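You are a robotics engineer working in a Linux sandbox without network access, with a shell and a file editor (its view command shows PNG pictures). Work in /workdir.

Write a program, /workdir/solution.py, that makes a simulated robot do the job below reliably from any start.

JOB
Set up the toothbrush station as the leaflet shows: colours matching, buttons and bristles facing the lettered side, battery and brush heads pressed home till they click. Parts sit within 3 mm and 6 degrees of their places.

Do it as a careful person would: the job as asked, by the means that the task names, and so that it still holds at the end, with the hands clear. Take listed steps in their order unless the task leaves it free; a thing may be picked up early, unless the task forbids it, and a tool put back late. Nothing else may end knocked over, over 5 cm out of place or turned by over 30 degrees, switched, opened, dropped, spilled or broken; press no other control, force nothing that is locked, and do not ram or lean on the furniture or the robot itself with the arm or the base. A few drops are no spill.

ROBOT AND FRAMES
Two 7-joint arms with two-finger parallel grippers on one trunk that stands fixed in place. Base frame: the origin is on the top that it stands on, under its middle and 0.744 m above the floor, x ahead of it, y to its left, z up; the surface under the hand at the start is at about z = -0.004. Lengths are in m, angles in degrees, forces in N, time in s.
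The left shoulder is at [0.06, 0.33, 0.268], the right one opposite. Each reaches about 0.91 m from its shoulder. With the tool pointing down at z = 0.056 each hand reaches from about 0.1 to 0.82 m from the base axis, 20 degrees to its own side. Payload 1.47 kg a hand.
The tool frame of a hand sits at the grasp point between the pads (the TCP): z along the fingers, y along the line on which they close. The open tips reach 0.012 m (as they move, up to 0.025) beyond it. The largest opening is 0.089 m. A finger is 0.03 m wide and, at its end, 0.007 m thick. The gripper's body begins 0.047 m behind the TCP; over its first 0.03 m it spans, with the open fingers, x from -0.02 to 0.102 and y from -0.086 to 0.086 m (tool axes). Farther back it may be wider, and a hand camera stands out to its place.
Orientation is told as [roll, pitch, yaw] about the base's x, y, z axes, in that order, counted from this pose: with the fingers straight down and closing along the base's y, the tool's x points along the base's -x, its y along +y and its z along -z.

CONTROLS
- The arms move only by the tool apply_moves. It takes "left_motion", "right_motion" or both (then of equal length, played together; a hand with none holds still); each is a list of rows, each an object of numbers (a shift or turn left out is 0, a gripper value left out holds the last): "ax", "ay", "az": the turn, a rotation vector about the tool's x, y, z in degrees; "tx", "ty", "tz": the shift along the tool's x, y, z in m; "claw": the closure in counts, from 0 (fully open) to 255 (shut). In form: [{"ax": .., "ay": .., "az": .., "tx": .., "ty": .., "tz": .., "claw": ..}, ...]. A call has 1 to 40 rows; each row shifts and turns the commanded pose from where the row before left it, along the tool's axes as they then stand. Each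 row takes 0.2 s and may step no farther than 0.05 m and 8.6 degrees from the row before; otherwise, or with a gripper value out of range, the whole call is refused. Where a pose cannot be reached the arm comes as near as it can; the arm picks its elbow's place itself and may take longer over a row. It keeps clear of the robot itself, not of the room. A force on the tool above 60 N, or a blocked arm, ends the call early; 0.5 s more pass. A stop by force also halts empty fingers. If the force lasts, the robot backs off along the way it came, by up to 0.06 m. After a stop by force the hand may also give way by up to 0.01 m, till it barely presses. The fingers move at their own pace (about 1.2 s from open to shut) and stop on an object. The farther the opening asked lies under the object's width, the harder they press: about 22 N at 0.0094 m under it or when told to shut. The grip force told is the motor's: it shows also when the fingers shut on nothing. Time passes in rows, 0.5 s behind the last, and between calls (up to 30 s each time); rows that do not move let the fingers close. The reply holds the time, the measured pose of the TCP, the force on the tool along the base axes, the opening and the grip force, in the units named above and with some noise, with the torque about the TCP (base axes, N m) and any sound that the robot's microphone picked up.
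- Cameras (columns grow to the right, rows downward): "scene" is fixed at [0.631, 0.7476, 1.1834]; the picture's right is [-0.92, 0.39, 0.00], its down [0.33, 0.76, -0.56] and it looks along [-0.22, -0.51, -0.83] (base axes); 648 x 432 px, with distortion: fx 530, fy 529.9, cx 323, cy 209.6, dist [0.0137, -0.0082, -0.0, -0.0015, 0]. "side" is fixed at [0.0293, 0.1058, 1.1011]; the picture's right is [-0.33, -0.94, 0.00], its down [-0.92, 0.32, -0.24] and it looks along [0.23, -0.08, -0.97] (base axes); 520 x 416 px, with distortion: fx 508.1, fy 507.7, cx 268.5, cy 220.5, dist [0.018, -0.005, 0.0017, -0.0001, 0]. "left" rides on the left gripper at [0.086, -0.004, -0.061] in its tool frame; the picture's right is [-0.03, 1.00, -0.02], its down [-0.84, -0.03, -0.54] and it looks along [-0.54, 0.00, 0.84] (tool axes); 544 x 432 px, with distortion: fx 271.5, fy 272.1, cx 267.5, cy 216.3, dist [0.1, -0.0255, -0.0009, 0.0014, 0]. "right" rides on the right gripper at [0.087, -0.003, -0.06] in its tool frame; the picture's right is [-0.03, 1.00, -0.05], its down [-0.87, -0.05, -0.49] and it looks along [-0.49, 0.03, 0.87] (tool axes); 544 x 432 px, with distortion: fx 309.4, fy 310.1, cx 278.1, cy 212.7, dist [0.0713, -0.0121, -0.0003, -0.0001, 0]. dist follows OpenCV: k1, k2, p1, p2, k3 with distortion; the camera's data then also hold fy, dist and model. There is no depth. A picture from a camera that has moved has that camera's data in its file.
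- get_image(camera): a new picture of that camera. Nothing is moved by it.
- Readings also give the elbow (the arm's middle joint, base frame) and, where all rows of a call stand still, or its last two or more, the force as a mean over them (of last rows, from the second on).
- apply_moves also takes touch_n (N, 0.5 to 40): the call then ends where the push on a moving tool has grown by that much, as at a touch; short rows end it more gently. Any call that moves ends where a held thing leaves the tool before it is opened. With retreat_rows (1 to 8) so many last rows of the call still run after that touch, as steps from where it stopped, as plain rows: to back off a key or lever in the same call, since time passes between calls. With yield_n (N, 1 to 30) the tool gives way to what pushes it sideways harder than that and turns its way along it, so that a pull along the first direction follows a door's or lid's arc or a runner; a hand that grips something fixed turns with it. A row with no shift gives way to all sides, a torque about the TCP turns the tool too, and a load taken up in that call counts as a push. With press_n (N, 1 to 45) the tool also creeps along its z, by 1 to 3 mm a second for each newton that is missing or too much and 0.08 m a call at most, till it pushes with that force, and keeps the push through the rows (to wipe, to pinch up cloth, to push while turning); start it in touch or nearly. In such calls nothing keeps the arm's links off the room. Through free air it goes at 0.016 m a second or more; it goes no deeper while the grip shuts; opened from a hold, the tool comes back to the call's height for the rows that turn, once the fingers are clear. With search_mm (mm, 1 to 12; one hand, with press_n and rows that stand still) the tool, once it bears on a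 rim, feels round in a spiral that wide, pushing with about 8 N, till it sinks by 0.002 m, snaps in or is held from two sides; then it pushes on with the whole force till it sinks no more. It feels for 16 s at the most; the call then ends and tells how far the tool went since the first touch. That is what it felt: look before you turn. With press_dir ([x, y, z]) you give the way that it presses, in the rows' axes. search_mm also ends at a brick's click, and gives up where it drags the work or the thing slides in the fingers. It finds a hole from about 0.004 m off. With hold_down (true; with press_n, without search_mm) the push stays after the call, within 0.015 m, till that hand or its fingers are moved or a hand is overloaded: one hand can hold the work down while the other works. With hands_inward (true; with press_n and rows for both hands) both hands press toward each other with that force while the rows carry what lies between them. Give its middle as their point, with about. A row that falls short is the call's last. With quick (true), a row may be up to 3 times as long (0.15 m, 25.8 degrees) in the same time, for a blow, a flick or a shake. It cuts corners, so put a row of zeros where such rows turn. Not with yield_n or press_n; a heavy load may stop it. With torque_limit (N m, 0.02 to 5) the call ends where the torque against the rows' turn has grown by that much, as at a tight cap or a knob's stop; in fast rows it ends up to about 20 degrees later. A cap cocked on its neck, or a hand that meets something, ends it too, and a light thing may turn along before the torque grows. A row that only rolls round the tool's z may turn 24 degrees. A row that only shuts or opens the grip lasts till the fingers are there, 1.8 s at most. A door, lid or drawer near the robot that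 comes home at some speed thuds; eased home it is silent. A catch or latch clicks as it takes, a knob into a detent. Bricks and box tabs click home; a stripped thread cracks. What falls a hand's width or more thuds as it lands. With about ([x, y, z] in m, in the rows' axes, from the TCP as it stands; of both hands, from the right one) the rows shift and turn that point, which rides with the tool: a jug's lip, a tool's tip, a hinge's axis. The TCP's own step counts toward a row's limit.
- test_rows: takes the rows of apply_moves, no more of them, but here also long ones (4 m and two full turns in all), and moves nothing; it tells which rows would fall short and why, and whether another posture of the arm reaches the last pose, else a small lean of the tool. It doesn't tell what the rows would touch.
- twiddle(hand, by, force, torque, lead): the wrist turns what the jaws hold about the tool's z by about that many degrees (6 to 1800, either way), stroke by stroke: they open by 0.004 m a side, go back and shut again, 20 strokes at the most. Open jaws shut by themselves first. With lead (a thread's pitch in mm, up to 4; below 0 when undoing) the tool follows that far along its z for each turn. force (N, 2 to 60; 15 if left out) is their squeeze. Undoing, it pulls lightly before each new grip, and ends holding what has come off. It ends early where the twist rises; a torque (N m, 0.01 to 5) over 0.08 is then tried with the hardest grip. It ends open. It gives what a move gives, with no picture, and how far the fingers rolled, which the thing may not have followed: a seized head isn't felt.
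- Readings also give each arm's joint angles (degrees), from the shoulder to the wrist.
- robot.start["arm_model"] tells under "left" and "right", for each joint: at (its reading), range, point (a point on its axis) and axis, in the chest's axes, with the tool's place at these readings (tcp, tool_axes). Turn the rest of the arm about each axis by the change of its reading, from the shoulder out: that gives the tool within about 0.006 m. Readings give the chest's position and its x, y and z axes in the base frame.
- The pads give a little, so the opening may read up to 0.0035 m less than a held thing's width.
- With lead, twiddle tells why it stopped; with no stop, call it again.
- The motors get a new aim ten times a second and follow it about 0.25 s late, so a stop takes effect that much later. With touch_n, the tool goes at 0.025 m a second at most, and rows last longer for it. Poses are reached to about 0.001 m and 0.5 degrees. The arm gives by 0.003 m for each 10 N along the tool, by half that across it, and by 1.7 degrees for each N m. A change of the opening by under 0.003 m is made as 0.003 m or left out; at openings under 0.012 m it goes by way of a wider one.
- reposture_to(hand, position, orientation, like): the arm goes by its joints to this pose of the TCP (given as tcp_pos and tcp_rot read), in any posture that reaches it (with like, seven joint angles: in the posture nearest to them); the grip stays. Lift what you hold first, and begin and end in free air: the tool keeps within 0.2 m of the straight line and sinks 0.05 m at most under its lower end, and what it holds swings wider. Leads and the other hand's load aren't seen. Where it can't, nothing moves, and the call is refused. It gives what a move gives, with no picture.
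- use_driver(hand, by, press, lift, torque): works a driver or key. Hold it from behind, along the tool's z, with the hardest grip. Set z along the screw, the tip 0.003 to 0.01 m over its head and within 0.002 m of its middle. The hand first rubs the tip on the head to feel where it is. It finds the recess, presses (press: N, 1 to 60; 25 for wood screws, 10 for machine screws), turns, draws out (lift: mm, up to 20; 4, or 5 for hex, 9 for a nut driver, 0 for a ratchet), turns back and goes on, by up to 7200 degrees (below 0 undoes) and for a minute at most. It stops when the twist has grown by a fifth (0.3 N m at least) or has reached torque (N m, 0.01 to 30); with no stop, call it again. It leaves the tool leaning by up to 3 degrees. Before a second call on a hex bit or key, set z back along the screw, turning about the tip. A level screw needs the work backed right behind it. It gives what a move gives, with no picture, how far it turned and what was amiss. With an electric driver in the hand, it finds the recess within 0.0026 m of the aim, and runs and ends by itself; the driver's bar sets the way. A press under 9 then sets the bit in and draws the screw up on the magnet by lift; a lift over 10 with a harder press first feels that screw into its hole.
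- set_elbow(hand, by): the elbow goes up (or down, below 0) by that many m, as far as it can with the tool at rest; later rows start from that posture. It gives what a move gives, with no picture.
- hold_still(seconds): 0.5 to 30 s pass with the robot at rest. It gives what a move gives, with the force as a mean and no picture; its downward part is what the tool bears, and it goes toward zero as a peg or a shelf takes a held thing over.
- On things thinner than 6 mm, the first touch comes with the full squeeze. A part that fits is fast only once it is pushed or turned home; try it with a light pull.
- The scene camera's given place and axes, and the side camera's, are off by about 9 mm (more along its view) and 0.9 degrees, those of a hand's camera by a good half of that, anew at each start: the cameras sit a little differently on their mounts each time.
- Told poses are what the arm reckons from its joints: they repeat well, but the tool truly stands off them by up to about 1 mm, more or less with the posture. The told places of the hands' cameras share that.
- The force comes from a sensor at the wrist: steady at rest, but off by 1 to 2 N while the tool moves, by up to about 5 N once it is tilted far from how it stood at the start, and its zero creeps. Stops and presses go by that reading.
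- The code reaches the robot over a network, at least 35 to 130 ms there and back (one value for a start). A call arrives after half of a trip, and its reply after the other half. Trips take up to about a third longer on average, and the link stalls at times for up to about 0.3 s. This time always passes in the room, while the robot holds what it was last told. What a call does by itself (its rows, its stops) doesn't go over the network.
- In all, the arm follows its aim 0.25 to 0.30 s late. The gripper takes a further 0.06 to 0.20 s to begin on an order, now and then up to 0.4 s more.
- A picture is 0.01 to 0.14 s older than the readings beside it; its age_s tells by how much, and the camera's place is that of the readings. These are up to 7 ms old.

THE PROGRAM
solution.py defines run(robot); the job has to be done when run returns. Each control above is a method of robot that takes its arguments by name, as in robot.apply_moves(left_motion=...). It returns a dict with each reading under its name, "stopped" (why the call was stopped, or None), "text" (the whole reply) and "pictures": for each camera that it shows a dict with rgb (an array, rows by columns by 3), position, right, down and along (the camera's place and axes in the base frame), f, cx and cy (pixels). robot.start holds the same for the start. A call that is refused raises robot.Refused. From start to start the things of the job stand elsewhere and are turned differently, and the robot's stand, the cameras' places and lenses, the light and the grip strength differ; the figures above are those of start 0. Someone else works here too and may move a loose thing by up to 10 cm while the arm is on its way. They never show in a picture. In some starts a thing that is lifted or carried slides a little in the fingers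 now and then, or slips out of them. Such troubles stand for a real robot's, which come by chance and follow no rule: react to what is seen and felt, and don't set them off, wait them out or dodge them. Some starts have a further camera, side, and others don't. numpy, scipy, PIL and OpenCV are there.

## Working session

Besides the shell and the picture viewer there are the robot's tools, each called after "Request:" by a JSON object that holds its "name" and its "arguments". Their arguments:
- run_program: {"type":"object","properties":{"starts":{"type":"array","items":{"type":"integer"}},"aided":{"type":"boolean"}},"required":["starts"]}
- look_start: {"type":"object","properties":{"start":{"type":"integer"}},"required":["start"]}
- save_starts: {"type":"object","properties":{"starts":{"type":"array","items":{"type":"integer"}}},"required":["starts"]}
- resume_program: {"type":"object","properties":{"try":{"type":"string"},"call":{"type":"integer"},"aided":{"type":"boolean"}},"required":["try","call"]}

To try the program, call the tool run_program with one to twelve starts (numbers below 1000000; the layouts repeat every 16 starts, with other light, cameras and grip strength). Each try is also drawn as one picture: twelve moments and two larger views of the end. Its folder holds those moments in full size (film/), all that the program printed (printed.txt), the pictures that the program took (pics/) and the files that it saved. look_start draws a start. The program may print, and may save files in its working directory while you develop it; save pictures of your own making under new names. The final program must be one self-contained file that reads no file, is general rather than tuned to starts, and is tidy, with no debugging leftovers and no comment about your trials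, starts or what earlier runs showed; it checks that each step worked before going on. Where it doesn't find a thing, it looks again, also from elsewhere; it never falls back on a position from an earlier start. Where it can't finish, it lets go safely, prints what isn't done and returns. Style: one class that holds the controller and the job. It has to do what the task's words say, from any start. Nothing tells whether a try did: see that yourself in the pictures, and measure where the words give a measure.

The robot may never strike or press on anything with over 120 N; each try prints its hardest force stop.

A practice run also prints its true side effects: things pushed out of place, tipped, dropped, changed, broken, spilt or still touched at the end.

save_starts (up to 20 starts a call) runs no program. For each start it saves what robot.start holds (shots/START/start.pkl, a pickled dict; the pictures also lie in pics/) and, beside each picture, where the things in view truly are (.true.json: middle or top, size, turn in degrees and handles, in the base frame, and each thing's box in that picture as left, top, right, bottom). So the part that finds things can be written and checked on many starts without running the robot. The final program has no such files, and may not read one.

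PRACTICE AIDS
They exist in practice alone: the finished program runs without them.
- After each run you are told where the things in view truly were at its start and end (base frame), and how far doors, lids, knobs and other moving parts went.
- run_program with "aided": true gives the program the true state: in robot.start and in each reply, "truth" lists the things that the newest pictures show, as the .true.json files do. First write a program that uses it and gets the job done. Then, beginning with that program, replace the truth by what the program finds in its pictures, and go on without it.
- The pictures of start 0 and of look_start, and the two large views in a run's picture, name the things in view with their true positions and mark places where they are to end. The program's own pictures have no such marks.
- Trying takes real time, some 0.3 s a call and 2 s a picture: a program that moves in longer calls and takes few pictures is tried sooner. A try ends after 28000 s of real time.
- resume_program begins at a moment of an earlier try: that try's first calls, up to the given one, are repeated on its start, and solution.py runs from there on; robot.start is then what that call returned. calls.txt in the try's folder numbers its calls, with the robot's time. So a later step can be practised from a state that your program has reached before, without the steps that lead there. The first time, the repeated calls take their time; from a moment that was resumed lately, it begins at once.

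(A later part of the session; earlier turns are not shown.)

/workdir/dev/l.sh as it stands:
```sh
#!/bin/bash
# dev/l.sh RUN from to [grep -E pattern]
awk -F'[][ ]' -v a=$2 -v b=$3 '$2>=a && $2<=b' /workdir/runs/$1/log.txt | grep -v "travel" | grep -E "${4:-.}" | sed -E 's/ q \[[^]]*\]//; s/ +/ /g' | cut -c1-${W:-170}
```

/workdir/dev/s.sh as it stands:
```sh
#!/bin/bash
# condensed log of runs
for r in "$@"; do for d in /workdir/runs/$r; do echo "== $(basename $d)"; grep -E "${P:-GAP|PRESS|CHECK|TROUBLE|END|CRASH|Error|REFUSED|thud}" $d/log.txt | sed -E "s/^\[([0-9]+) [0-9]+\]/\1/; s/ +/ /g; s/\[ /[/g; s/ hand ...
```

Request:
{"name": "run_program", "arguments": {"starts": [0,3,8,2], "aided": true}}

```text
start 0: the program ran to its end; ended at 1152 s after 687 calls; force stops 0; side effects: none; picture: runs/012_start0/film.png
truly, at the start (base frame, m): station base middle [0.304, 0.105, 0.018], turned 156.0 degrees; blue toothbrush handle middle [0.428, 0.335, 0.073], turned -89.0 degrees; blue brush collar middle [0.356, 0.303, 0.0], turned -144.0 degrees; pink toothbrush handle middle [0.3, 0.343, 0.073], turned -93.0 degrees; pink brush collar middle [0.397, 0.239, 0.0], turned -41.0 degrees; green toothbrush handle middle [0.364, 0.388, 0.073], turned -118.0 degrees; green brush collar middle [0.491, 0.422, 0.0], turned 120.0 degrees; floss box middle [0.554, -0.267, 0.018], turned 42.0 degrees; sand timer middle [0.5, 0.016, 0.034], turned -173.0 degrees; rinse cup middle [0.108, -0.197, 0.032], turned -134.0 degrees; brush head middle [0.357, -0.095, 0.044], turned -109.0 degrees; brush head middle [0.361, -0.162, 0.044], turned -73.0 degrees; brush head middle [0.346, -0.21, 0.044], turned -86.0 degrees; battery pack middle [0.351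, -0.316, 0.007], turned 148.0 degrees; lid middle [0.73, -0.21, 0.263], turned -102.0 degrees; leaflet middle [0.663, 0.107, 0.127], turned -92.0 degrees
truly, at the end (base frame, m): station base middle [0.303, 0.105, 0.018], turned 154.0 degrees; blue toothbrush handle middle [0.406, 0.08, 0.093], turned 153.0 degrees; blue brush collar middle [0.406, 0.08, 0.148], turned -170.0 degrees; pink toothbrush handle middle [0.355, 0.105, 0.093], turned 152.0 degrees; pink brush collar middle [0.355, 0.105, 0.148], turned -67.0 degrees; green toothbrush handle middle [0.305, 0.13, 0.093], turned 155.0 degrees; green brush collar middle [0.305, 0.13, 0.148], turned 10.0 degrees; floss box middle [0.246, 0.088, 0.039], turned 154.0 degrees; sand timer middle [0.189, 0.119, 0.055], turned -140.0 degrees; rinse cup middle [0.236, 0.162, 0.052], turned -174.0 degrees; brush head middle [0.356, 0.107, 0.19], turned 155.0 degrees; brush head middle [0.361, -0.162, 0.044], turned -73.0 degrees; brush head middle [0.407, 0.082, 0.19], turned 154.0 degrees; battery pack middle [0.351, 0.035, 0.033], turned -27.0 degrees; parts bin middle [0.411, -0.451, 0.064], turned -90.0 degrees; parts bin middle [0.402, 0.637, 0.064], turned -67.0 degrees
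Not done: green handle's head (the hand was stopped on its way)

start 3: the program ran to its end; ended at 550 s after 342 calls; force stops 1, the hardest at 122 N; side effects: brush blue is still touched; picture: runs/012_start3/film.png
truly, at the start (base frame, m): station base middle [0.329, 0.119, 0.018], turned -171.0 degrees; blue toothbrush handle middle [0.22, 0.324, 0.074], turned -36.0 degrees; blue brush collar middle [0.078, 0.188, 0.0], turned -51.0 degrees; pink toothbrush handle middle [0.356, 0.281, 0.074], turned -36.0 degrees; pink brush collar middle [0.09, 0.238, 0.0], turned -9.0 degrees; green toothbrush handle middle [0.267, 0.388, 0.074], turned -120.0 degrees; green brush collar middle [0.298, 0.256, 0.0], turned 178.0 degrees; floss box middle [0.438, -0.094, 0.018], turned -14.0 degrees; sand timer middle [0.111, 0.08, 0.035], turned -34.0 degrees; rinse cup middle [0.515, -0.148, 0.032], turned -153.0 degrees; brush head middle [0.336, -0.121, 0.045], turned -87.0 degrees; brush head middle [0.33, -0.158, 0.045], turned -91.0 degrees; brush head middle [0.336, -0.191, 0.045], turned -87.0 degrees; battery pack middle [0.231, -0.325, 0.007], turned 167.0 degrees; lid middle [0.685, -0.184, 0.263], turned -52.0 degrees; leaflet middle [0.625, 0.138, 0.132], turned -81.0 degrees
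truly, at the end (base frame, m): station base middle [0.329, 0.118, 0.018], turned -171.0 degrees; blue toothbrush handle middle [0.475, -0.096, 0.194], turned -100.0 degrees; blue brush collar middle [0.078, 0.188, 0.0], turned -51.0 degrees; pink toothbrush handle middle [0.356, 0.281, 0.074], turned -36.0 degrees; pink brush collar middle [0.09, 0.238, 0.0], turned -9.0 degrees; green toothbrush handle middle [0.267, 0.388, 0.074], turned -120.0 degrees; green brush collar middle [0.298, 0.256, 0.0], turned 178.0 degrees; floss box middle [0.293, 0.069, 0.039], turned 9.0 degrees; sand timer middle [0.227, 0.061, 0.056], turned -54.0 degrees; rinse cup middle [0.241, 0.125, 0.053], turned -114.0 degrees; brush head middle [0.336, -0.121, 0.045], turned -87.0 degrees; brush head middle [0.33, -0.158, 0.045], turned -91.0 degrees; brush head middle [0.336, -0.191, 0.045], turned -87.0 degrees; battery pack middle [0.411, 0.09, 0.034], turned 9.0 degrees; lid middle [0.685, -0.184, 0.263], turned -52.0 degrees; laundry detergent middle [0.685, -0.184, 0.138], turned -52.0 degrees
Not done: blue handle, pink handle, green handle, blue collar, pink collar, green collar, blue handle's head, pink handle's head, green handle's head (the hand was stopped on its way)

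start 8: the program ran to its end; ended at 1172 s after 719 calls; force stops 0; side effects: none; picture: runs/012_start8/film.png
truly, at the start (base frame, m): station base middle [0.195, 0.073, 0.022], turned 85.0 degrees; blue toothbrush handle middle [0.541, 0.309, 0.078], turned -93.0 degrees; blue brush collar middle [0.443, 0.306, 0.003], turned -16.0 degrees; pink toothbrush handle middle [0.355, 0.089, 0.078], turned -59.0 degrees; pink brush collar middle [0.455, 0.08, 0.003], turned 63.0 degrees; green toothbrush handle middle [0.508, 0.229, 0.078], turned -86.0 degrees; green brush collar middle [0.41, 0.311, 0.003], turned -53.0 degrees; floss box middle [0.368, -0.037, 0.022], turned 80.0 degrees; sand timer middle [0.19, -0.361, 0.038], turned 107.0 degrees; rinse cup middle [0.451, -0.322, 0.036], turned -141.0 degrees; brush head middle [0.334, -0.234, 0.049], turned -96.0 degrees; brush head middle [0.333, -0.283, 0.049], turned -104.0 degrees; brush head middle [0.341, -0.318, 0.049], turned -80.0 degrees; battery pack middle [0.393, -0.371, 0.01], turned -45.0 degrees; lid middle [0.676, -0.394, 0.266], turned -134.0 degrees; laundry detergent middle [0.676, -0.394, 0.141], turned -134.0 degrees
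truly, at the end (base frame, m): station base middle [0.195, 0.073, 0.022], turned 85.0 degrees; blue toothbrush handle middle [0.211, -0.036, 0.1], turned 86.0 degrees; blue brush collar middle [0.211, -0.035, 0.156], turned -87.0 degrees; pink toothbrush handle middle [0.216, 0.022, 0.1], turned 85.0 degrees; pink brush collar middle [0.216, 0.022, 0.156], turned 45.0 degrees; green toothbrush handle middle [0.22, 0.08, 0.1], turned 88.0 degrees; green brush collar middle [0.22, 0.08, 0.156], turned -102.0 degrees; floss box middle [0.157, 0.119, 0.043], turned -95.0 degrees; sand timer middle [0.164, 0.188, 0.06], turned 173.0 degrees; rinse cup middle [0.225, 0.158, 0.057], turned -75.0 degrees; brush head middle [0.222, 0.08, 0.2], turned 85.0 degrees; brush head middle [0.218, 0.022, 0.2], turned 85.0 degrees; brush head middle [0.213, -0.036, 0.2], turned 84.0 degrees; battery pack middle [0.146, -0.001, 0.037], turned 85.0 degrees; parts bin middle [0.353, -0.498, 0.061], turned -113.0 degrees; parts bin middle [0.455, 0.557, 0.061], turned -91.0 degrees

start 2: the program ran to its end; ended at 1115 s after 535 calls; force stops 0; side effects: none; picture: runs/012_start2/film.png
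truly, at the start (base frame, m): station base middle [0.281, 0.068, 0.015], turned -52.0 degrees; blue toothbrush handle middle [0.338, 0.384, 0.069], turned -83.0 degrees; blue brush collar middle [0.449, 0.45, -0.003], turned -43.0 degrees; pink toothbrush handle middle [0.292, 0.293, 0.069], turned -83.0 degrees; pink brush collar middle [0.409, 0.375, -0.003], turned 112.0 degrees; green toothbrush handle middle [0.455, 0.268, 0.069], turned -82.0 degrees; green brush collar middle [0.356, 0.329, -0.003], turned 61.0 degrees; floss box middle [0.209, -0.287, 0.015], turned -173.0 degrees; sand timer middle [0.412, -0.129, 0.031], turned -60.0 degrees; rinse cup middle [0.169, -0.167, 0.029], turned 49.0 degrees; brush head middle [0.362, -0.157, 0.041], turned -92.0 degrees; brush head middle [0.357, -0.185, 0.041], turned -103.0 degrees; brush head middle [0.357, -0.226, 0.041], turned -80.0 degrees; battery pack middle [0.482, -0.317, 0.004], turned -41.0 degrees; lid middle [0.727, -0.29, 0.26], turned -105.0 degrees; leaflet middle [0.636, 0.073, 0.122], turned -92.0 degrees
truly, at the end (base frame, m): station base middle [0.281, 0.068, 0.015], turned -52.0 degrees; blue toothbrush handle middle [0.338, 0.384, 0.069], turned -83.0 degrees; blue brush collar middle [0.449, 0.45, -0.003], turned -43.0 degrees; pink toothbrush handle middle [0.292, 0.293, 0.069], turned -83.0 degrees; pink brush collar middle [0.409, 0.375, -0.003], turned 112.0 degrees; green toothbrush handle middle [0.455, 0.268, 0.069], turned -82.0 degrees; green brush collar middle [0.356, 0.329, -0.003], turned 61.0 degrees; floss box middle [0.209, -0.287, 0.015], turned -173.0 degrees; sand timer middle [0.412, -0.129, 0.031], turned -60.0 degrees; rinse cup middle [0.169, -0.167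, 0.029], turned 49.0 degrees; brush head middle [0.362, -0.157, 0.041], turned -92.0 degrees; brush head middle [0.357, -0.185, 0.041], turned -103.0 degrees; brush head middle [0.357, -0.226, 0.041], turned -80.0 degrees; battery pack middle [0.439, 0.14, 0.004], turned -41.0 degrees; parts bin middle [0.389, 0.587, 0.06], turned -84.0 degrees; parts bin middle [0.425, -0.436, 0.06], turned -117.0 degrees
Not done: battery, timer, floss, cup, blue handle, pink handle, green handle, blue collar, pink collar, green collar, blue handle's head, pink handle's head, green handle's head (None)
```

```bash
cd /workdir && dev/s.sh 012_start3 | cut -c1-1800; awk -F'[][ ]' '$2>=290 && $2<=326' runs/012_start3/log.txt | grep -vE "truth|fit|STATE" | sed -E 's/ +/ /g' | cut -c1-250 | head -34
```

```text
== 012_start3
129 GAP battery (0, 0) 8.0|136 PRESS True [-2. 0. 19.] [0.3 0.4 0.3]|146 CHECK battery 0.81 [0. 0.9 -0.1] 2.2 -0.1|168 GAP timer (0, 0) -0.0|177 CHECK timer 0.84 [-0.3 0.5 -0.1] 0.1 -0.0|197 GAP floss (0, 0) 9.0|199 GAP floss (-1.3, 0) 9.2|201 GAP floss (1.3, 0) -2.0|210 CHECK floss 0.56 [-0.6 -0. -0.8] 0.9 0.7|230 GAP cup (0, 0) 0.1|239 CHECK cup 0.89 [0.1 -0.1 -0.4] 0.2 -0.0|262 TROUBLE the hand was stopped on its way attempt>step>move_on>insert>travel>go|263 TROUBLE the hand was stopped on its way attempt>step>free_hand>go|270 TROUBLE the hand was stopped on its way attempt>step>free_hand>set_down>go|271 TROUBLE the hand was stopped on its way attempt>step>free_hand>go|278 TROUBLE the hand was stopped on its way attempt>step>free_hand>set_down>go|279 TROUBLE the hand was stopped on its way attempt>step>free_hand>go|286 TROUBLE the hand was stopped on its way attempt>step>free_hand>set_down>go|287 TROUBLE the hand was stopped on its way attempt>step>free_hand>go|294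 TROUBLE the hand was stopped on its way attempt>step>free_hand>set_down>go|295 TROUBLE the hand was stopped on its way attempt>step>free_hand>go|300 TROUBLE the hand was stopped on its way attempt>step>free_hand>set_down>travel>go|307 TROUBLE the hand was stopped on its way attempt>step>free_hand>set_down>go|308 TROUBLE the hand was stopped on its way attempt>step>free_hand>go|315 TROUBLE the hand was stopped on its way attempt>step>free_hand>set_down>go|316 TROUBLE the hand was stopped on its way attempt>step>free_hand>go|323 TROUBLE the hand was stopped on its way attempt>step>free_hand>set_down>go|324 TROUBLE the hand was stopped on its way attempt>step>free_hand>go|331 TROUBLE the hand was stopped on its way attempt>step>free_hand>set_down>go|332 TROUBLE the hand was stopped on its way attempt>step>fre
[290 501] travel 0.2 0.274 drift 24.0 spin 39
[292 506] . apply l 13 [0.4673, -0.0833, 0.1421] [-0.2, -14.5, 127.6] F [-0.3, -0.2, 4.7] w 0.0201 q [42 38 6 75 -5 81 -4] 
[294 507] . apply l 1 [0.4687, -0.0866, 0.142] [-0.2, -13.8, 127.6] F [-1.3, 0.4, 27.6] w 0.0201 q [42 39 6 75 -5 80 -4] 
[294 507] TROUBLE the hand was stopped on its way attempt>step>free_hand>set_down>go
[295 509] . apply l 1 [0.4651, -0.0838, 0.1627] [0.1, -14.9, 127.5] F [-0.1, -0.1, -1.0] w 0.0201 q [42 38 6 73 -5 84 -4] 
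[295 509] TROUBLE the hand was stopped on its way attempt>step>free_hand>go
[296 510] . apply l 1 [0.4643, -0.0832, 0.2018] [0.1, -15.1, 127.5] F [-0.5, 0.0, -1.6] w 0.0201 q [42 37 6 68 -5 90 -4] 
[298 510] travel 0.0 0.224 drift 6.0 spin 1
[300 513] . apply l 4 [0.4664, -0.0846, 0.1413] [0.2, -15.2, 127.4] F [0.1, -0.1, -0.2] w 0.0201 q [42 40 6 74 -5 82 -4] {'stopped': 'stopped in row 4 (left hand): the force on the tool passed its limit at 122 N (the readings are from after the stop)
[300 513] TROUBLE the hand was stopped on its way attempt>step>free_hand>set_down>travel>go
[301 514] . apply l 1 [0.4664, -0.0842, 0.1805] [0.2, -15.3, 127.4] F [-0.3, 0.1, -1.5] w 0.0201 q [42 38 6 69 -5 88 -4] {'stops so far': '1, the hardest at 122 N'}
[303 514] travel 0.0 0.224 drift 6.0 spin 1
[305 518] . apply l 4 [0.4671, -0.0841, 0.141] [0.4, -14.4, 127.4] F [-0.8, -0.4, 2.7] w 0.0201 q [41 39 7 75 -5 81 -4] {'stops so far': '1, the hardest at 122 N'}
[307 518] . apply l 1 [0.468, -0.0882, 0.1411] [-0.2, -14.3, 128.1] F [-2.8, 0.3, 25.3] w 0.0201 q [42 39 7 74 -6 81 -3] {'stops so far': '1, the hardest at 122 N'}
[307 518] TROUBLE the hand was stopped on its way attempt>step>free_hand>set_down>go
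[308 519] . apply l 1 [0.4645, -0.0828, 0.161] [-0.4, -15.5, 128.2] F [-0.5, 0.0, -2.2] w 0.0201 q [42 38 7 72 -6 85 -3] {'stops so far': '1, the hardest at 122 N'}
[308 519] TROUBLE the hand was stopped on its way attempt>step>free_hand>go
[309 521] . apply l 1 [0.4649, -0.0837, 0.2007] [-0.4, -15.3, 128.2] F [-0.2, -0.1, -1.0] w 0.0201 q [42 37 7 67 -6 91 -3] {'stops so far': '1, the hardest at 122 N'}
[311 521] travel 0.0 0.224 drift 7.0 spin 1
[313 525] . apply l 4 [0.467, -0.0844, 0.1406] [-0.2, -14.4, 128.2] F [0.3, -0.7, 2.6] w 0.0201 q [41 39 7 75 -6 81 -3] {'stops so far': '1, the hardest at 122 N'}
[315 526] . apply l 1 [0.4678, -0.0874, 0.1407] [-0.2, -14.6, 129.1] F [-1.5, 1.1, 25.5] w 0.0201 q [42 40 7 74 -6 82 -2] {'stops so far': '1, the hardest at 122 N'}
[315 526] TROUBLE the hand was stopped on its way attempt>step>free_hand>set_down>go
[316 526] . apply l 1 [0.4641, -0.0828, 0.1601] [0.3, -15.7, 129.1] F [-0.7, 0.1, -2.5] w 0.0201 q [41 38 7 72 -5 85 -2] {'stops so far': '1, the hardest at 122 N'}
[316 526] TROUBLE the hand was stopped on its way attempt>step>free_hand>go
[317 527] . apply l 1 [0.4642, -0.0839, 0.2024] [0.2, -15.5, 129.1] F [-0.2, -0.1, -1.0] w 0.0201 q [42 38 8 66 -5 92 -2] {'stops so far': '1, the hardest at 122 N'}
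[319 527] travel 0.0 0.224 drift 7.0 spin 1
[321 531] . apply l 4 [0.4665, -0.0844, 0.1406] [-0.3, -15.0, 129.2] F [0.1, -0.5, 1.0] w 0.0201 q [41 39 8 74 -6 82 -2] {'stops so far': '1, the hardest at 122 N'}
[323 532] . apply l 1 [0.4678, -0.0874, 0.1403] [-0.5, -15.3, 131.5] F [-1.6, 1.5, 21.7] w 0.0201 q [41 40 7 72 -5 83 0] {'stops so far': '1, the hardest at 122 N'}
[323 532] TROUBLE the hand was stopped on its way attempt>step>free_hand>set_down>go
[324 533] . apply l 1 [0.465, -0.0856, 0.1662] [-0.1, -16.0, 131.6] F [-0.2, -0.2, -1.2] w 0.0201 q [41 39 7 70 -5 87 0] {'stops so far': '1, the hardest at 122 N'}
[324 533] TROUBLE the hand was stopped on its way attempt>step>free_hand>go
[325 535] . apply l 1 [0.4648, -0.0847, 0.2054] [-0.1, -16.0, 131.6] F [-0.4, -0.1, -1.3] w 0.0201 q [41 39 8 64 -5 93 0] {'stops so far': '1, the hardest at 122 N'}
```

View /workdir/runs/012_start3/film.png

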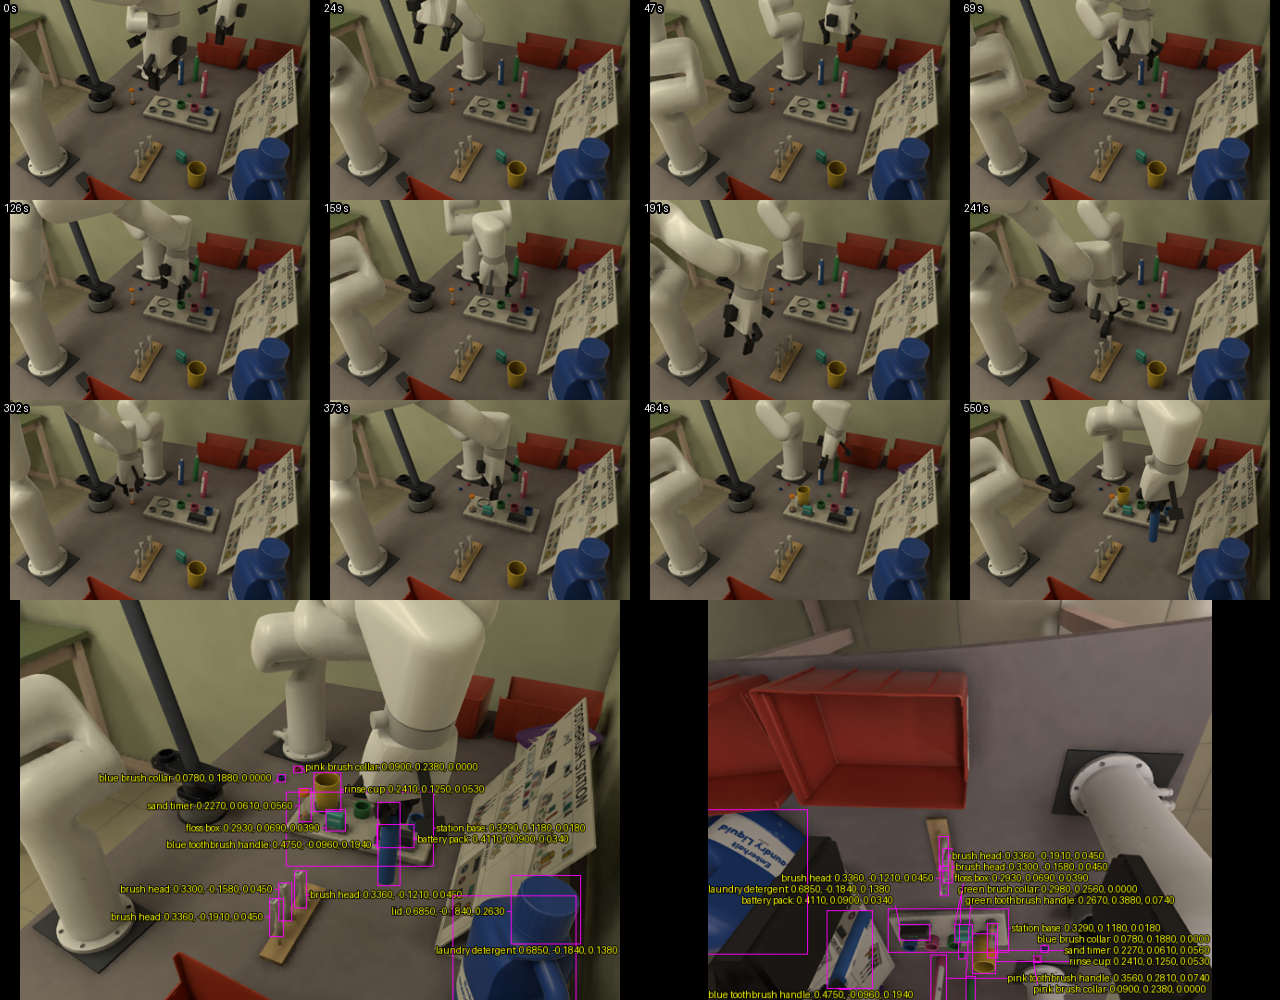

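```bash
cd /workdir && W=210 dev/l.sh 012_start3 247 270; grep -hE "gripped" runs/012_*/log.txt runs/010_*/log.txt | awk '$4>0.0245 && $4<0.027 {printf "%s/%s ", $4, $5}'
```

```text
[248 443] . apply l 14 [0.2359, 0.2863, 0.2136] [0.0, -7.0, 110.3] F [-0.2, 0.0, -0.3] w 0.0887 
[249 443] search blue handle [48, 49] 1.22 [ 0.2199 0.324 -0.0026] yaw -35.3 lean 0.0
[249 443] fit 43 pink handle [48, 49] q 0.74 sh 1.63 d [-0.1 0.3 0. ] [ 0. 0. -0.] [ 0.3555 0.2811 -0.0034] yaw -36.0 lean 0.0
[249 443] fit 44 green handle [48, 49] q 0.74 sh 1.90 d [0.3 0.2 0. ] [-0. -0. 0.] [ 0.2672 0.3885 -0.0034] yaw -117.1 lean 0.0
[249 443] fit 45 blue collar [48, 49] q 0.86 sh 1.00 d [-1.6 0.7 0. ] [-0. 0. -0.] [ 0.0774 0.1882 -0.0034] yaw -0.0 lean 0.0
[249 443] fit 46 pink collar [48, 49] q 0.65 sh 2.00 d [-0.8 0.5 0. ] [-0. 0. 0.] [ 0.0901 0.2389 -0.0034] yaw 0.0 lean 0.0
[249 443] fit 47 green collar [48, 49] q 0.66 sh 2.00 d [-0. 0.2 0. ] [-0. 0. -0.] [ 0.2976 0.2561 -0.0034] yaw -0.0 lean 0.0
[251 443] PLAN blue handle cost 3.7 pitch -15 spin 150 open 0.043 [0.4292 0.1595 0.0185] yaw -170.6 lean 0.0
[252 453] . apply l 1 [0.2362, 0.2862, 0.2136] [0.1, -7.1, 110.3] F [-0.2, -0.1, -0.2] w 0.0428 
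[253 455] . apply l 3 [0.236, 0.2862, 0.2647] [0.1, -7.1, 110.3] F [-0.2, -0.2, 0.3] w 0.0428 
[254 458] . repos l 0 [0.2282, 0.3277, 0.2554] [-0.1, -15.1, -155.1] F [-0.5, 0.0, -0.5] w 0.0428 
[256 459] . apply l 3 [0.2257, 0.3266, 0.1969] [-0.1, -15.1, -155.2] F [-0.3, 0.0, -0.3] w 0.0428 
[257 459] fit 48 blue handle [50] q 0.75 sh 1.00 d [ 0.2 0.4 -0. ] [-0. 0. -0.] [ 0.22 0.3244 -0.0026] yaw -35.3 lean 0.0
[258 463] . apply l 3 {'touch_n': 6} [0.2262, 0.327, 0.113] [-0.1, -15.1, -155.2] F [-0.5, -0.1, -0.3] w 0.0428 
[259 464] . apply l 1 [0.2261, 0.327, 0.113] [-0.1, -15.1, -155.2] F [-0.5, 0.1, -0.2] w 0.0223 
[259 464] gripped 0.0253 0.0223
[260 465] . apply l 1 [0.2262, 0.3271, 0.1439] [-0.1, -15.2, -155.2] F [-0.5, 0.3, -0.5] w 0.0192 
[262 475] . apply l 25 [0.4316, 0.1469, 0.1865] [-1.8, -14.8, 69.5] F [-2.9, 0.4, 30.0] w 0.0195 
[262 475] STATE
[263 476] . apply l 1 [0.4269, 0.1524, 0.2076] [-0.4, -14.8, 69.4] F [-0.2, -0.2, -1.3] w 0.0195 
[263 476] TROUBLE the hand was stopped on its way attempt>step>free_hand>go
[263 476] STATE
[264 476] . apply l 1 [0.4274, 0.152, 0.2476] [-0.3, -14.9, 69.4] F [0.1, -0.4, -1.3] w 0.0195 
[268 483] . apply l 11 [0.4607, -0.048, 0.1427] [-0.1, -15.0, 89.1] F [-0.9, 0.0, 8.0] w 0.0195 
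[269 483] truth blue toothbrush handle [0.459, -0.045, 0.074] -144.0 3
[269 483] fit 49 blue handle [51] q 0.26 sh 0.56 d [-1.7 -0.5 -0. ] [ 0.1 -0.1 1.3] [ 0.4593 -0.0419 0.0271] yaw -149.6 lean 0.2
[269 483] fit 50 blue handle [51] q 0.26 sh 0.55 d [-1.6 -1.3 1.6] [-0.4 0.2 1.6] [ 0.4594 -0.0427 0.0287] yaw -149.3 lean 0.4
[270 484] . apply l 1 [0.4622, -0.0512, 0.1426] [0.2, -14.8, 88.3] F [-5.6, 0.8, 35.3] w 0.0195 
[270 484] TROUBLE the hand was stopped on its way attempt>step>free_hand>set_down>go
[270 484] STATE
0.0249/0.022 0.0249/0.022 0.0249/0.022 0.0253/0.0223 0.0259/0.0227 0.0259/0.025 0.0259/0.025 0.0247/0.0236 0.0247/0.0217 0.0247/0.0217 0.0247/0.0232 0.0247/0.0229 0.0247/0.0232 0.0251/0.0223 0.0251/0.0223 0.0251/0.0236 0.0251/0.022 0.0257/0.0243 0.0257/0.0227 0.0257/0.024 
```

```bash
cd /workdir && dev/s.sh 012_start0 012_start8 | cut -c1-2600; dev/l.sh 012_start2 80 200 "search|PLAN|truth batt" | head -24
```

```text
== 012_start0
128 TROUBLE the battery slipped out of the fingers attempt>step>move_on>take>go>follow>arrived|154 heard': 'thud'}|154 TROUBLE the battery slipped out of the fingers attempt>step>move_on>insert>travel>go>follow>arrived|198 GAP battery (0, 0) 9.7|200 GAP battery (-1.3, 0) 11.9|202 GAP battery (1.3, 0) 10.2|204 GAP battery (0, -1.2) 9.7|206 GAP battery (0, 1.2) 9.2|210 GAP battery (0, 0) 9.8|212 GAP battery (-1.2, -1.1) 12.1|214 GAP battery (1.2, 1.1) 9.9|216 GAP battery (-1.2, 1.1) 10.3|218 GAP battery (1.2, -1.1) 11.6|220 GAP battery (-2.6, 0) 11.7|222 GAP battery (2.6, 0) 10.4|226 GAP battery (0, 0) 9.6|227 GAP2 battery [-3.8 -2. 7.5]|234 PRESS True [-2. -2. 21.] [-4.5 -1.5 -0.6]|244 CHECK battery 0.72 [0.9 0.7 0.1] 2.4 0.0|264 GAP timer (0, 0) -0.1|273 CHECK timer 0.82 [0.3 -0.4 0.6] 0.6 -0.0|293 GAP floss (0, 0) 11.3|295 GAP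 floss (-1.3, 0) 0.0|304 CHECK floss 0.62 [-0.4 0.8 -0. ] 0.3 0.3|326 GAP cup (0, 0) 0.4|335 CHECK cup 0.88 [0.2 0.3 0. ] 0.2 -0.0|363 GAP blue handle (0, 0) -0.2|372 CHECK blue handle 0.69 [0.5 0.5 0. ] 0.0 0.1|394 GAP pink handle (0, 0) -0.1|403 CHECK pink handle 0.68 [-0.3 1. 0.3] 0.1 -1.9|423 GAP green handle (0, 0) 0.3|432 CHECK green handle 0.59 [1. 0. 0.] 0.0 1.4|452 GAP blue collar (0, 0) 0.4|461 CHECK blue collar 0.91 [0.3 0. -0.1] 0.1 -0.0|481 GAP pink collar (0, 0) 0.2|490 CHECK pink collar 0.87 [0.1 -0.3 0.1] 0.1 0.0|522 GAP green collar (0, 0) 0.3|531 CHECK green collar 0.86 [0.2 -0.1 0.6] 0.0 -0.0|564 GAP blue-head (0, 0) 11.6|573 PRESS True [-0. -1. 18.] [0.5 0.3 -0.7]|583 CHECK blue-head 0.64 [0.2 0.2 -0.8] 0.9 0.4|603 GAP pink-head (0, 0) 16.9|605 GAP pink-head (-1.3, 0) 11.4|613 PRESS True [-1. 0. 14.] [0.8 0.6 -1.2]|623 CHECK pink-head 0.64 [0.1 -0.2 -1.2] 0.3 1.4|626 REFUSED reposture_to it found no way there; nothing moved|627 REFUSED reposture_to it found no way there; nothing moved|627 TROUBLE the arm does not reach its goal attempt>step>move_on>locate>close_in>close_views>look_at>travel|630 TROUBLE the hand was stopped on its way attempt>step>move_on>locate>close_in>close_views>look_at>travel>go|633 TROUBLE the hand was stopped on its way attempt>step>move_on>locate>close_in>close_views>look_at>travel>go|636 TROUBLE the hand was stopped on its way attempt>step>move_on>locate>close_in>close_views>look_at>travel>go|639 TROUBLE the hand was stopped on its way attempt>step>move_on>locate>close_in>close_views>look_at>travel>go|642 TROUBLE the hand was stopped on its way attempt>step>move_on>locate>close_in>close_views>look_at>travel>go|645 TROUBLE the hand was stopped on its way attempt>step>move_on>locate>close_
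== 012_start8
185 GAP battery (0, 0) 8.4|192 PRESS True [-3. -3. 24.] [-0.3 -1.2 -1.8]|204 CHECK battery 0.77 [-0.6 -0.1 -1.7] 1.2 0.3|222 REFUSED reposture_to it found no way there; nothing moved|224 REFUSED reposture_to it found no way there; nothing moved|224 TROUBLE the arm does not reach its goal attempt>step>move_on>insert>travel|255 GAP timer (0, 0) 0.2|264 CHECK timer 0.71 [-0.3 0.3 0.4] 0.1 0.0|284 GAP floss (0, 0) 8.3|286 GAP floss (-1.3, 0) 8.0|288 GAP floss (1.3, 0) 8.4|290 GAP floss (0, -1.2) 8.4|292 GAP floss (0, 1.2) 8.2|298 GAP floss (0, 0) 1.4|307 CHECK floss 0.49 [0.5 -0.3 -0.4] 0.2 -0.1|327 GAP cup (0, 0) -2.2|336 CHECK cup 0.82 [0.6 -0.6 0.1] 0.6 0.0|360 GAP blue handle (0, 0) -0.0|369 CHECK blue handle 0.66 [0. 0.8 -0.7] 0.3 0.5|389 GAP pink handle (0, 0) -0.1|398 CHECK pink handle 0.63 [-0. 1. -0.9] 0.3 -0.2|418 GAP green handle (0, 0) -0.2|427 CHECK green handle 0.62 [-0.1 0.7 -0.8] 0.2 2.0|447 GAP blue collar (0, 0) 0.2|458 CHECK blue collar 0.87 [-0.4 0.2 -0.3] 0.0 0.0|478 GAP pink collar (0, 0) 0.3|487 CHECK pink collar 0.88 [0.1 -0.3 -0.4] 0.1 0.0|507 GAP green collar (0, 0) 8.1|509 GAP green collar (-1.3, 0) 0.2|518 CHECK green collar 0.67 [-0.3 -0.3 -0.9] 0.0 -0.0|546 GAP blue-head (0, 0) 5.1|550 PRESS True [0. -0. 10.] [0.3 -0.1 -0.7]|560 CHECK blue-head 0.73 [0.1 0.1 -0.6] 0.3 2.9|583 GAP pink-head (0, 0) 5.2|587 PRESS True [-0. 0. 10.] [0.6 -0.7 -1. ]|599 CHECK pink-head 0.65 [-0.2 0.2 -0.8] 0.6 -3.1|622 GAP green-head (0, 0) 10.9|629 PRESS True [0. -0. 15.] [0.4 0.7 0.3]|639 CHECK green-head 0.75 [0. -0.3 -0.2] 0.4 -1.0|654 TROUBLE the arm does not reach its goal attempt>step>review>check>inspect>close_views>look_at>travel|671 TROUBLE the arm does not reach its goal attempt>step>review>check>inspect>close_views>look_at>travel|687 CHECK timer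 0.76 [-0.2 0. 0.5] 0.1 0.0|693 CHECK floss 0.48 [0.5 -0.8 -1.1] 0.1 0.4|699 CHECK cup 0.83 [0.2 -0.6 -0.2] 0.2 -0.0|705 CHECK blue handle 0.57 [0.2 0.8 -0.6] 0.2 0.8|711 CHECK pink handle 0.55 [0.9 1. -0.4] 0.3 -0.1|717 CHECK green handle 0.53 [-0.4 -0.5 0.1] 0.1 3.0|719 END real 1258 cpu 308 undone []|
[92 169] search battery [20, 21] 0.94 [ 0.4921 -0.3045 0.0053] yaw 138.6 lean 90.0
[94 169] PLAN battery cost 3.2 pitch -30 spin 128 open 0.082 [ 0.5339 -0.2524 0.0053] yaw 118.6 lean 90.0
[104 190] truth battery pack [0.519, -0.26, 0.028] -62.0 90
[112 200] truth battery pack [0.518, -0.262, 0.004] -61.0 90
[115 207] search battery [24, 25] 1.13 [ 0.5342 -0.2526 0.0092] yaw 119.1 lean 99.0
[117 207] PLAN battery cost 2.4 pitch -15 spin -171 open 0.082 [ 0.5538 -0.2523 0.0053] yaw 119.2 lean 90.0
[129 234] truth battery pack [0.537, -0.262, 0.028] -62.0 81
[137 242] truth battery pack [0.54, -0.261, 0.004] -61.0 90
[140 249] search battery [28, 29] 1.03 [ 0.5554 -0.252 0.0053] yaw 118.2 lean 90.0
[142 249] PLAN battery cost 1.6 pitch -15 spin 15 open 0.082 [ 0.5539 -0.2525 0.0053] yaw 118.2 lean 90.0
[152 272] truth battery pack [0.538, -0.262, 0.029] -61.0 90
[160 282] truth battery pack [0.54, -0.261, 0.004] -62.0 90
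[163 288] search battery [32, 33] 1.03 [ 0.556 -0.2521 0.0053] yaw 118.0 lean 90.0
[165 288] PLAN battery cost 1.6 pitch -15 spin 7 open 0.082 [ 0.5539 -0.2526 0.0053] yaw 118.0 lean 90.0
[175 312] truth battery pack [0.537, -0.262, 0.029] -62.0 90
[183 321] truth battery pack [0.539, -0.261, 0.004] -62.0 90
[186 328] search battery [36, 37] 1.2 [ 0.5557 -0.2515 0.0088] yaw 118.1 lean 102.0
[188 328] PLAN battery cost 2.9 pitch -30 spin 1 open 0.082 [ 0.1934 -0.4883 0.0053] yaw 58.1 lean 90.0
[198 356] truth battery pack [0.174, -0.477, 0.029] -122.0 78
```

```bash
cd /workdir && ls && wc -l src/*.py && cat src/f_control.py
```

```text
dev
pics
runs
shots
solution.py
src
start0
viz
  279 src/a_geometry.py
   93 src/b_models.py
  225 src/c_vision.py
  131 src/d_search.py
  195 src/e_arm.py
  201 src/f_control.py
  220 src/g_seeing.py
  424 src/h_job.py
 1768 total
# ---------------------------------------------------------------- the robot at work

class StationSetup:
    """The controller and the job. A step that goes wrong raises RuntimeError and is tried anew."""

    def __init__(self, robot):
        self.robot, self.reading = robot, robot.start
        self.hands = {}
        for name in SIDES:
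            self.hand = self.hands[name] = Record(name=name, arm=make_arm(robot.start, name),
                                                  correction=np.eye(4))
            self.hand.aim = self.tool()
            self.hand.mount = inverse(self.tool()) @ camera_pose(robot.start["pictures"][name])
        self.base = Record(name="base", solids=BASE, skin=skin(BASE, 5 * MM), carrier="base",
                           pose=None, done=True)
        self.parts = make_parts()
        self.things = {thing.name: thing for thing in (self.base, *self.parts)}
        self.scale, self.level = 0.96, 0.0
        self.heights = np.zeros(GROUND.shape[:2])
        self.trunk = skin(TRUNK, 0.01)
        self.load = self.dropped = self.trouble = None
        self.ready = self.clicked = self.upset = self.finished = False
        self.out_of_reach = []

    # ------------------------------------------------------------ moving and sensing

    def read(self, name):
        return np.array(self.reading[f"{self.hand.name}_{name}"], float)

    def tool(self):
        pose = shift(*self.read("tcp_pos"))
        pose[:3, :3] = Rotation.from_euler("xyz", self.read("tcp_rot"), degrees=True).as_matrix()
        return pose @ turn("y", 180)

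    def opening(self):
        return float(self.read("gripper_width").clip(0, WIDEST))

    def play(self, rows, **options):
        self.reading = self.robot.apply_moves(**{f"{self.hand.name}_motion": rows}, **options)
        self.clicked |= any(sound in str(self.reading.get("heard")) for sound in ("snap", "click"))

    def arrived(self, goal):
        """Tells whether the last move got to its goal, and keeps track of the commanded pose."""
        there = not self.reading["stopped"] and np.all(np.less(apart(goal, self.tool()), (0.003, 2)))
        self.hand.aim = goal @ twist((0.4 if there else 1.0) * untwist(inverse(goal) @ self.tool()))
        if self.load and self.opening() < 0.5 * self.load.width:
            self.load.thing.pose = shift(*(self.tool() @ self.load.pose)[:2, 3], self.level)
            self.dropped, self.load = self.load.thing, None
            raise RuntimeError(f"the {self.dropped.name} slipped out of the fingers")
        return not self.reading["stopped"] and apart(goal, self.tool())[0] < 0.008

    def follow(self, poses, **options):
        """Moves through poses; tells whether it got to the last one."""
        rows = rows_through([self.hand.aim, *stepped([self.hand.aim, *poses], 0.048, 8.4)])
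        for first in range(0, len(rows), 40):
            self.play(rows[first:first + 40], **options)
            if self.reading["stopped"]:
                break
        return self.arrived(poses[-1])

    def go(self, *poses, **options):
        if not self.follow(poses, **options):
            raise RuntimeError("the hand was stopped on its way")

    def reposture(self, goal):
        """Goes by the joints to a pose, with the elbow on top; tells whether there was a way."""
        angles = Rotation.from_matrix((goal @ turn("y", 180))[:3, :3]).as_euler("xyz", degrees=True)
        like = postures(self.hand.arm, goal[None])[0][0].clip(*self.hand.arm.range.T)
        try:
            self.reading = self.robot.reposture_to(hand=self.hand.name, position=goal[:3, 3].tolist(),
                                                   orientation=angles.tolist(), like=like.tolist())
        except self.robot.Refused:
            return False
        if not self.arrived(goal):
            raise RuntimeError("the arm was stopped on its way")
        return True

    def trial(self, poses):
        """What the robot says to a way through poses, without moving."""
        poses = poses[::-1][::len(poses) // 40 + 1][::-1]
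        rows = rows_through([self.hand.aim, *poses])
        return self.robot.test_rows(**{f"{self.hand.name}_motion": rows})["text"]

    def grip(self, opening):
        opening = min(opening, WIDEST)
        if opening == 0 or abs(opening - self.opening()) > 0.002:
            self.play([{"claw": int(round(255 * (1 - opening / WIDEST)))}])

    def look(self):
        name = self.hand.name
        view = make_view(self.robot.get_image(camera=name)["pictures"][name], name)
        view.pose, view.tool, view.clear = view.told @ self.hand.correction, self.tool(), view.frame.copy()
        fingers, body = hand_solids(self.opening())
        calibrated = self.hand.correction[:3, 3].any()
        for solid in fingers + body[:1]:
            blank(view, view.clear, apply(view.tool, skin([solid], 1)), 3 if calibrated else 20)
        keep_view(self, view)
        return view

    # ------------------------------------------------------------ finding ways

    def cloud(self, thing):
        return apply(thing.pose, thing.skin * self.scale)

    def others(self, *skipped):
        """The things whose places are known, without the load and the skipped ones."""
        skipped = [thing.name for thing in skipped] + ([self.load.thing.name] if self.load else [])
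        return [t for t in self.things.values() if t.pose is not None and t.name not in skipped]

    def room(self, *skipped):
        """What the working hand has to keep clear of."""
        heights, ground = self.heights[::3, ::3], GROUND[::3, ::3]
        clouds = [self.trunk, *map(self.cloud, self.others(*skipped))]
        for z in np.arange(0, heights.max(), 0.015):
            clouds.append(np.c_[ground[heights > z], heights[heights > z] - z + self.level])
        for hand in self.hands.values():
            if hand is not self.hand:
                clouds.append(apply(self.parking(hand), skin(sum(hand_solids(WIDEST), []), 0.02)))
        return Record(tree=cKDTree(np.vstack(clouds)), level=self.level)

    @staticmethod
    def parking(hand):
        return tool_pose((0.28, 0.52 * hand.arm.side, 0.38), -90 * hand.arm.side)

    def park(self):
        if apart(self.hand.aim, self.parking(self.hand))[0] > 0.01:
            self.travel(self.parking(self.hand))

    def use(self, name):
        """Parks the working hand if the other one is wanted."""
        if name != self.hand.name:
            self.park()
            self.hand = self.hands[name]

    def ceiling(self, way, margin):
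        """The height of the tool at which it and its load pass over all parts near a way."""
        points = skin(sum(hand_solids(self.opening()), []), 1)
        if self.load:
            points = np.vstack([points, apply(self.load.pose, self.load.thing.skin * self.scale)])
        hang = -min((points @ pose[2, :3]).min() for pose in way)
        track = cKDTree([pose[:2, 3] for pose in way])
        tops = [self.cloud(thing)[:, 2].max() for thing in self.others()
                if track.query(self.cloud(thing)[::9, :2])[0].min() < margin]
        return max(tops + [self.level + 0.02]) + 0.025 + hang

    def travel(self, goal, beyond=()):
        """Goes up, across and down to a pose, in a posture that also reaches the poses beyond."""
        start, arm, room = self.hand.aim, self.hand.arm, self.room()
        joints = self.read("joint angles")
        usual, wanted = postures(arm, np.array([start, goal]))[0]
        spin = arm.side * (wanted - joints) @ [-1, 0, -1, 0, 0, 0, 1]
        lowest, best = self.ceiling([start, *swing(arm, start, goal, spin)], 0.15), None
        for extra, pull in itertools.product((0, 0.05, 0.1, 0.17, 0.25), (0, 0.06, 0.12)):
            gates = [gate(pose, lowest + extra, pull) for pose in (start, goal)]
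            across = [gates[0], *swing(arm, *gates, spin)]
            legs = stepped([start, gates[0]], 0.02, 9) + stepped([goal, gates[1]], 0.02, 9)
            cost = (3 * extra + 4 * pull + hand_cost(room, np.array(legs), self.opening()).max()
                    + hand_cost(room, np.array(across), self.opening(), 0.025).max()
                    + self.load_cost(room, across + legs))
            if best is None or cost < best[0]:
                best = cost, gates, across
        cost, gates, across = best
        note("travel", round(cost, 1), gates[0][2, 3].round(3), "drift", np.abs(usual - joints).max().round(), "spin", round(spin))
        strayed = np.abs(usual - joints).max() > (55 if self.load else 30)
        if not strayed and "short" not in self.trial([*across, goal, *beyond]):
            self.go(*across, goal)
            return
        height = min(self.ceiling(across, 0.25), 0.3)
        first, middle, last = (raised(pose, 0.05 + max(0, height - pose[2, 3]))
                               for pose in (gates[0], across[len(across) // 2], gates[1]))
        self.go(gates[0], first)
        there = self.reposture(last) or (self.reposture(middle) and self.reposture(last))
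        if not there or "short" in self.trial([gates[1], goal, *beyond]):
            self.out_of_reach.append([goal, *beyond][-1])
            raise RuntimeError("the arm does not reach its goal")
        self.go(gates[1], goal)

    def load_cost(self, room, poses):
        if not self.load:
            return 0.0
        points = apply(self.load.pose, self.load.thing.skin[::5] * self.scale)
        return shortfall(min(room_left(room, apply(pose, points), 0.003).min() for pose in poses), 0.01)

    def reach_cost(self, poses):
        """Rules out poses like those that the arm has failed to reach."""
        cost = np.zeros(len(poses))
        for failed in self.out_of_reach:
            change = np.abs(np.array(poses) - failed)
            cost += 30 * ((change[:, :3, 3].max(1) < 0.02) & (change[:, :3, :3].max((1, 2)) < 0.12))
        return cost

    def first_reachable(self, options):
        """The cheapest of some options whose poses the robot agrees to."""
        for option in sorted(options, key=lambda option: option.cost)[:25]:
            if option.cost + self.reach_cost(option.poses).sum() < 20:
                refused = [pose for pose in option.poses if "no clear posture" in self.trial([pose])]
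                self.out_of_reach += refused
                if not refused:
                    return option
        return None
```

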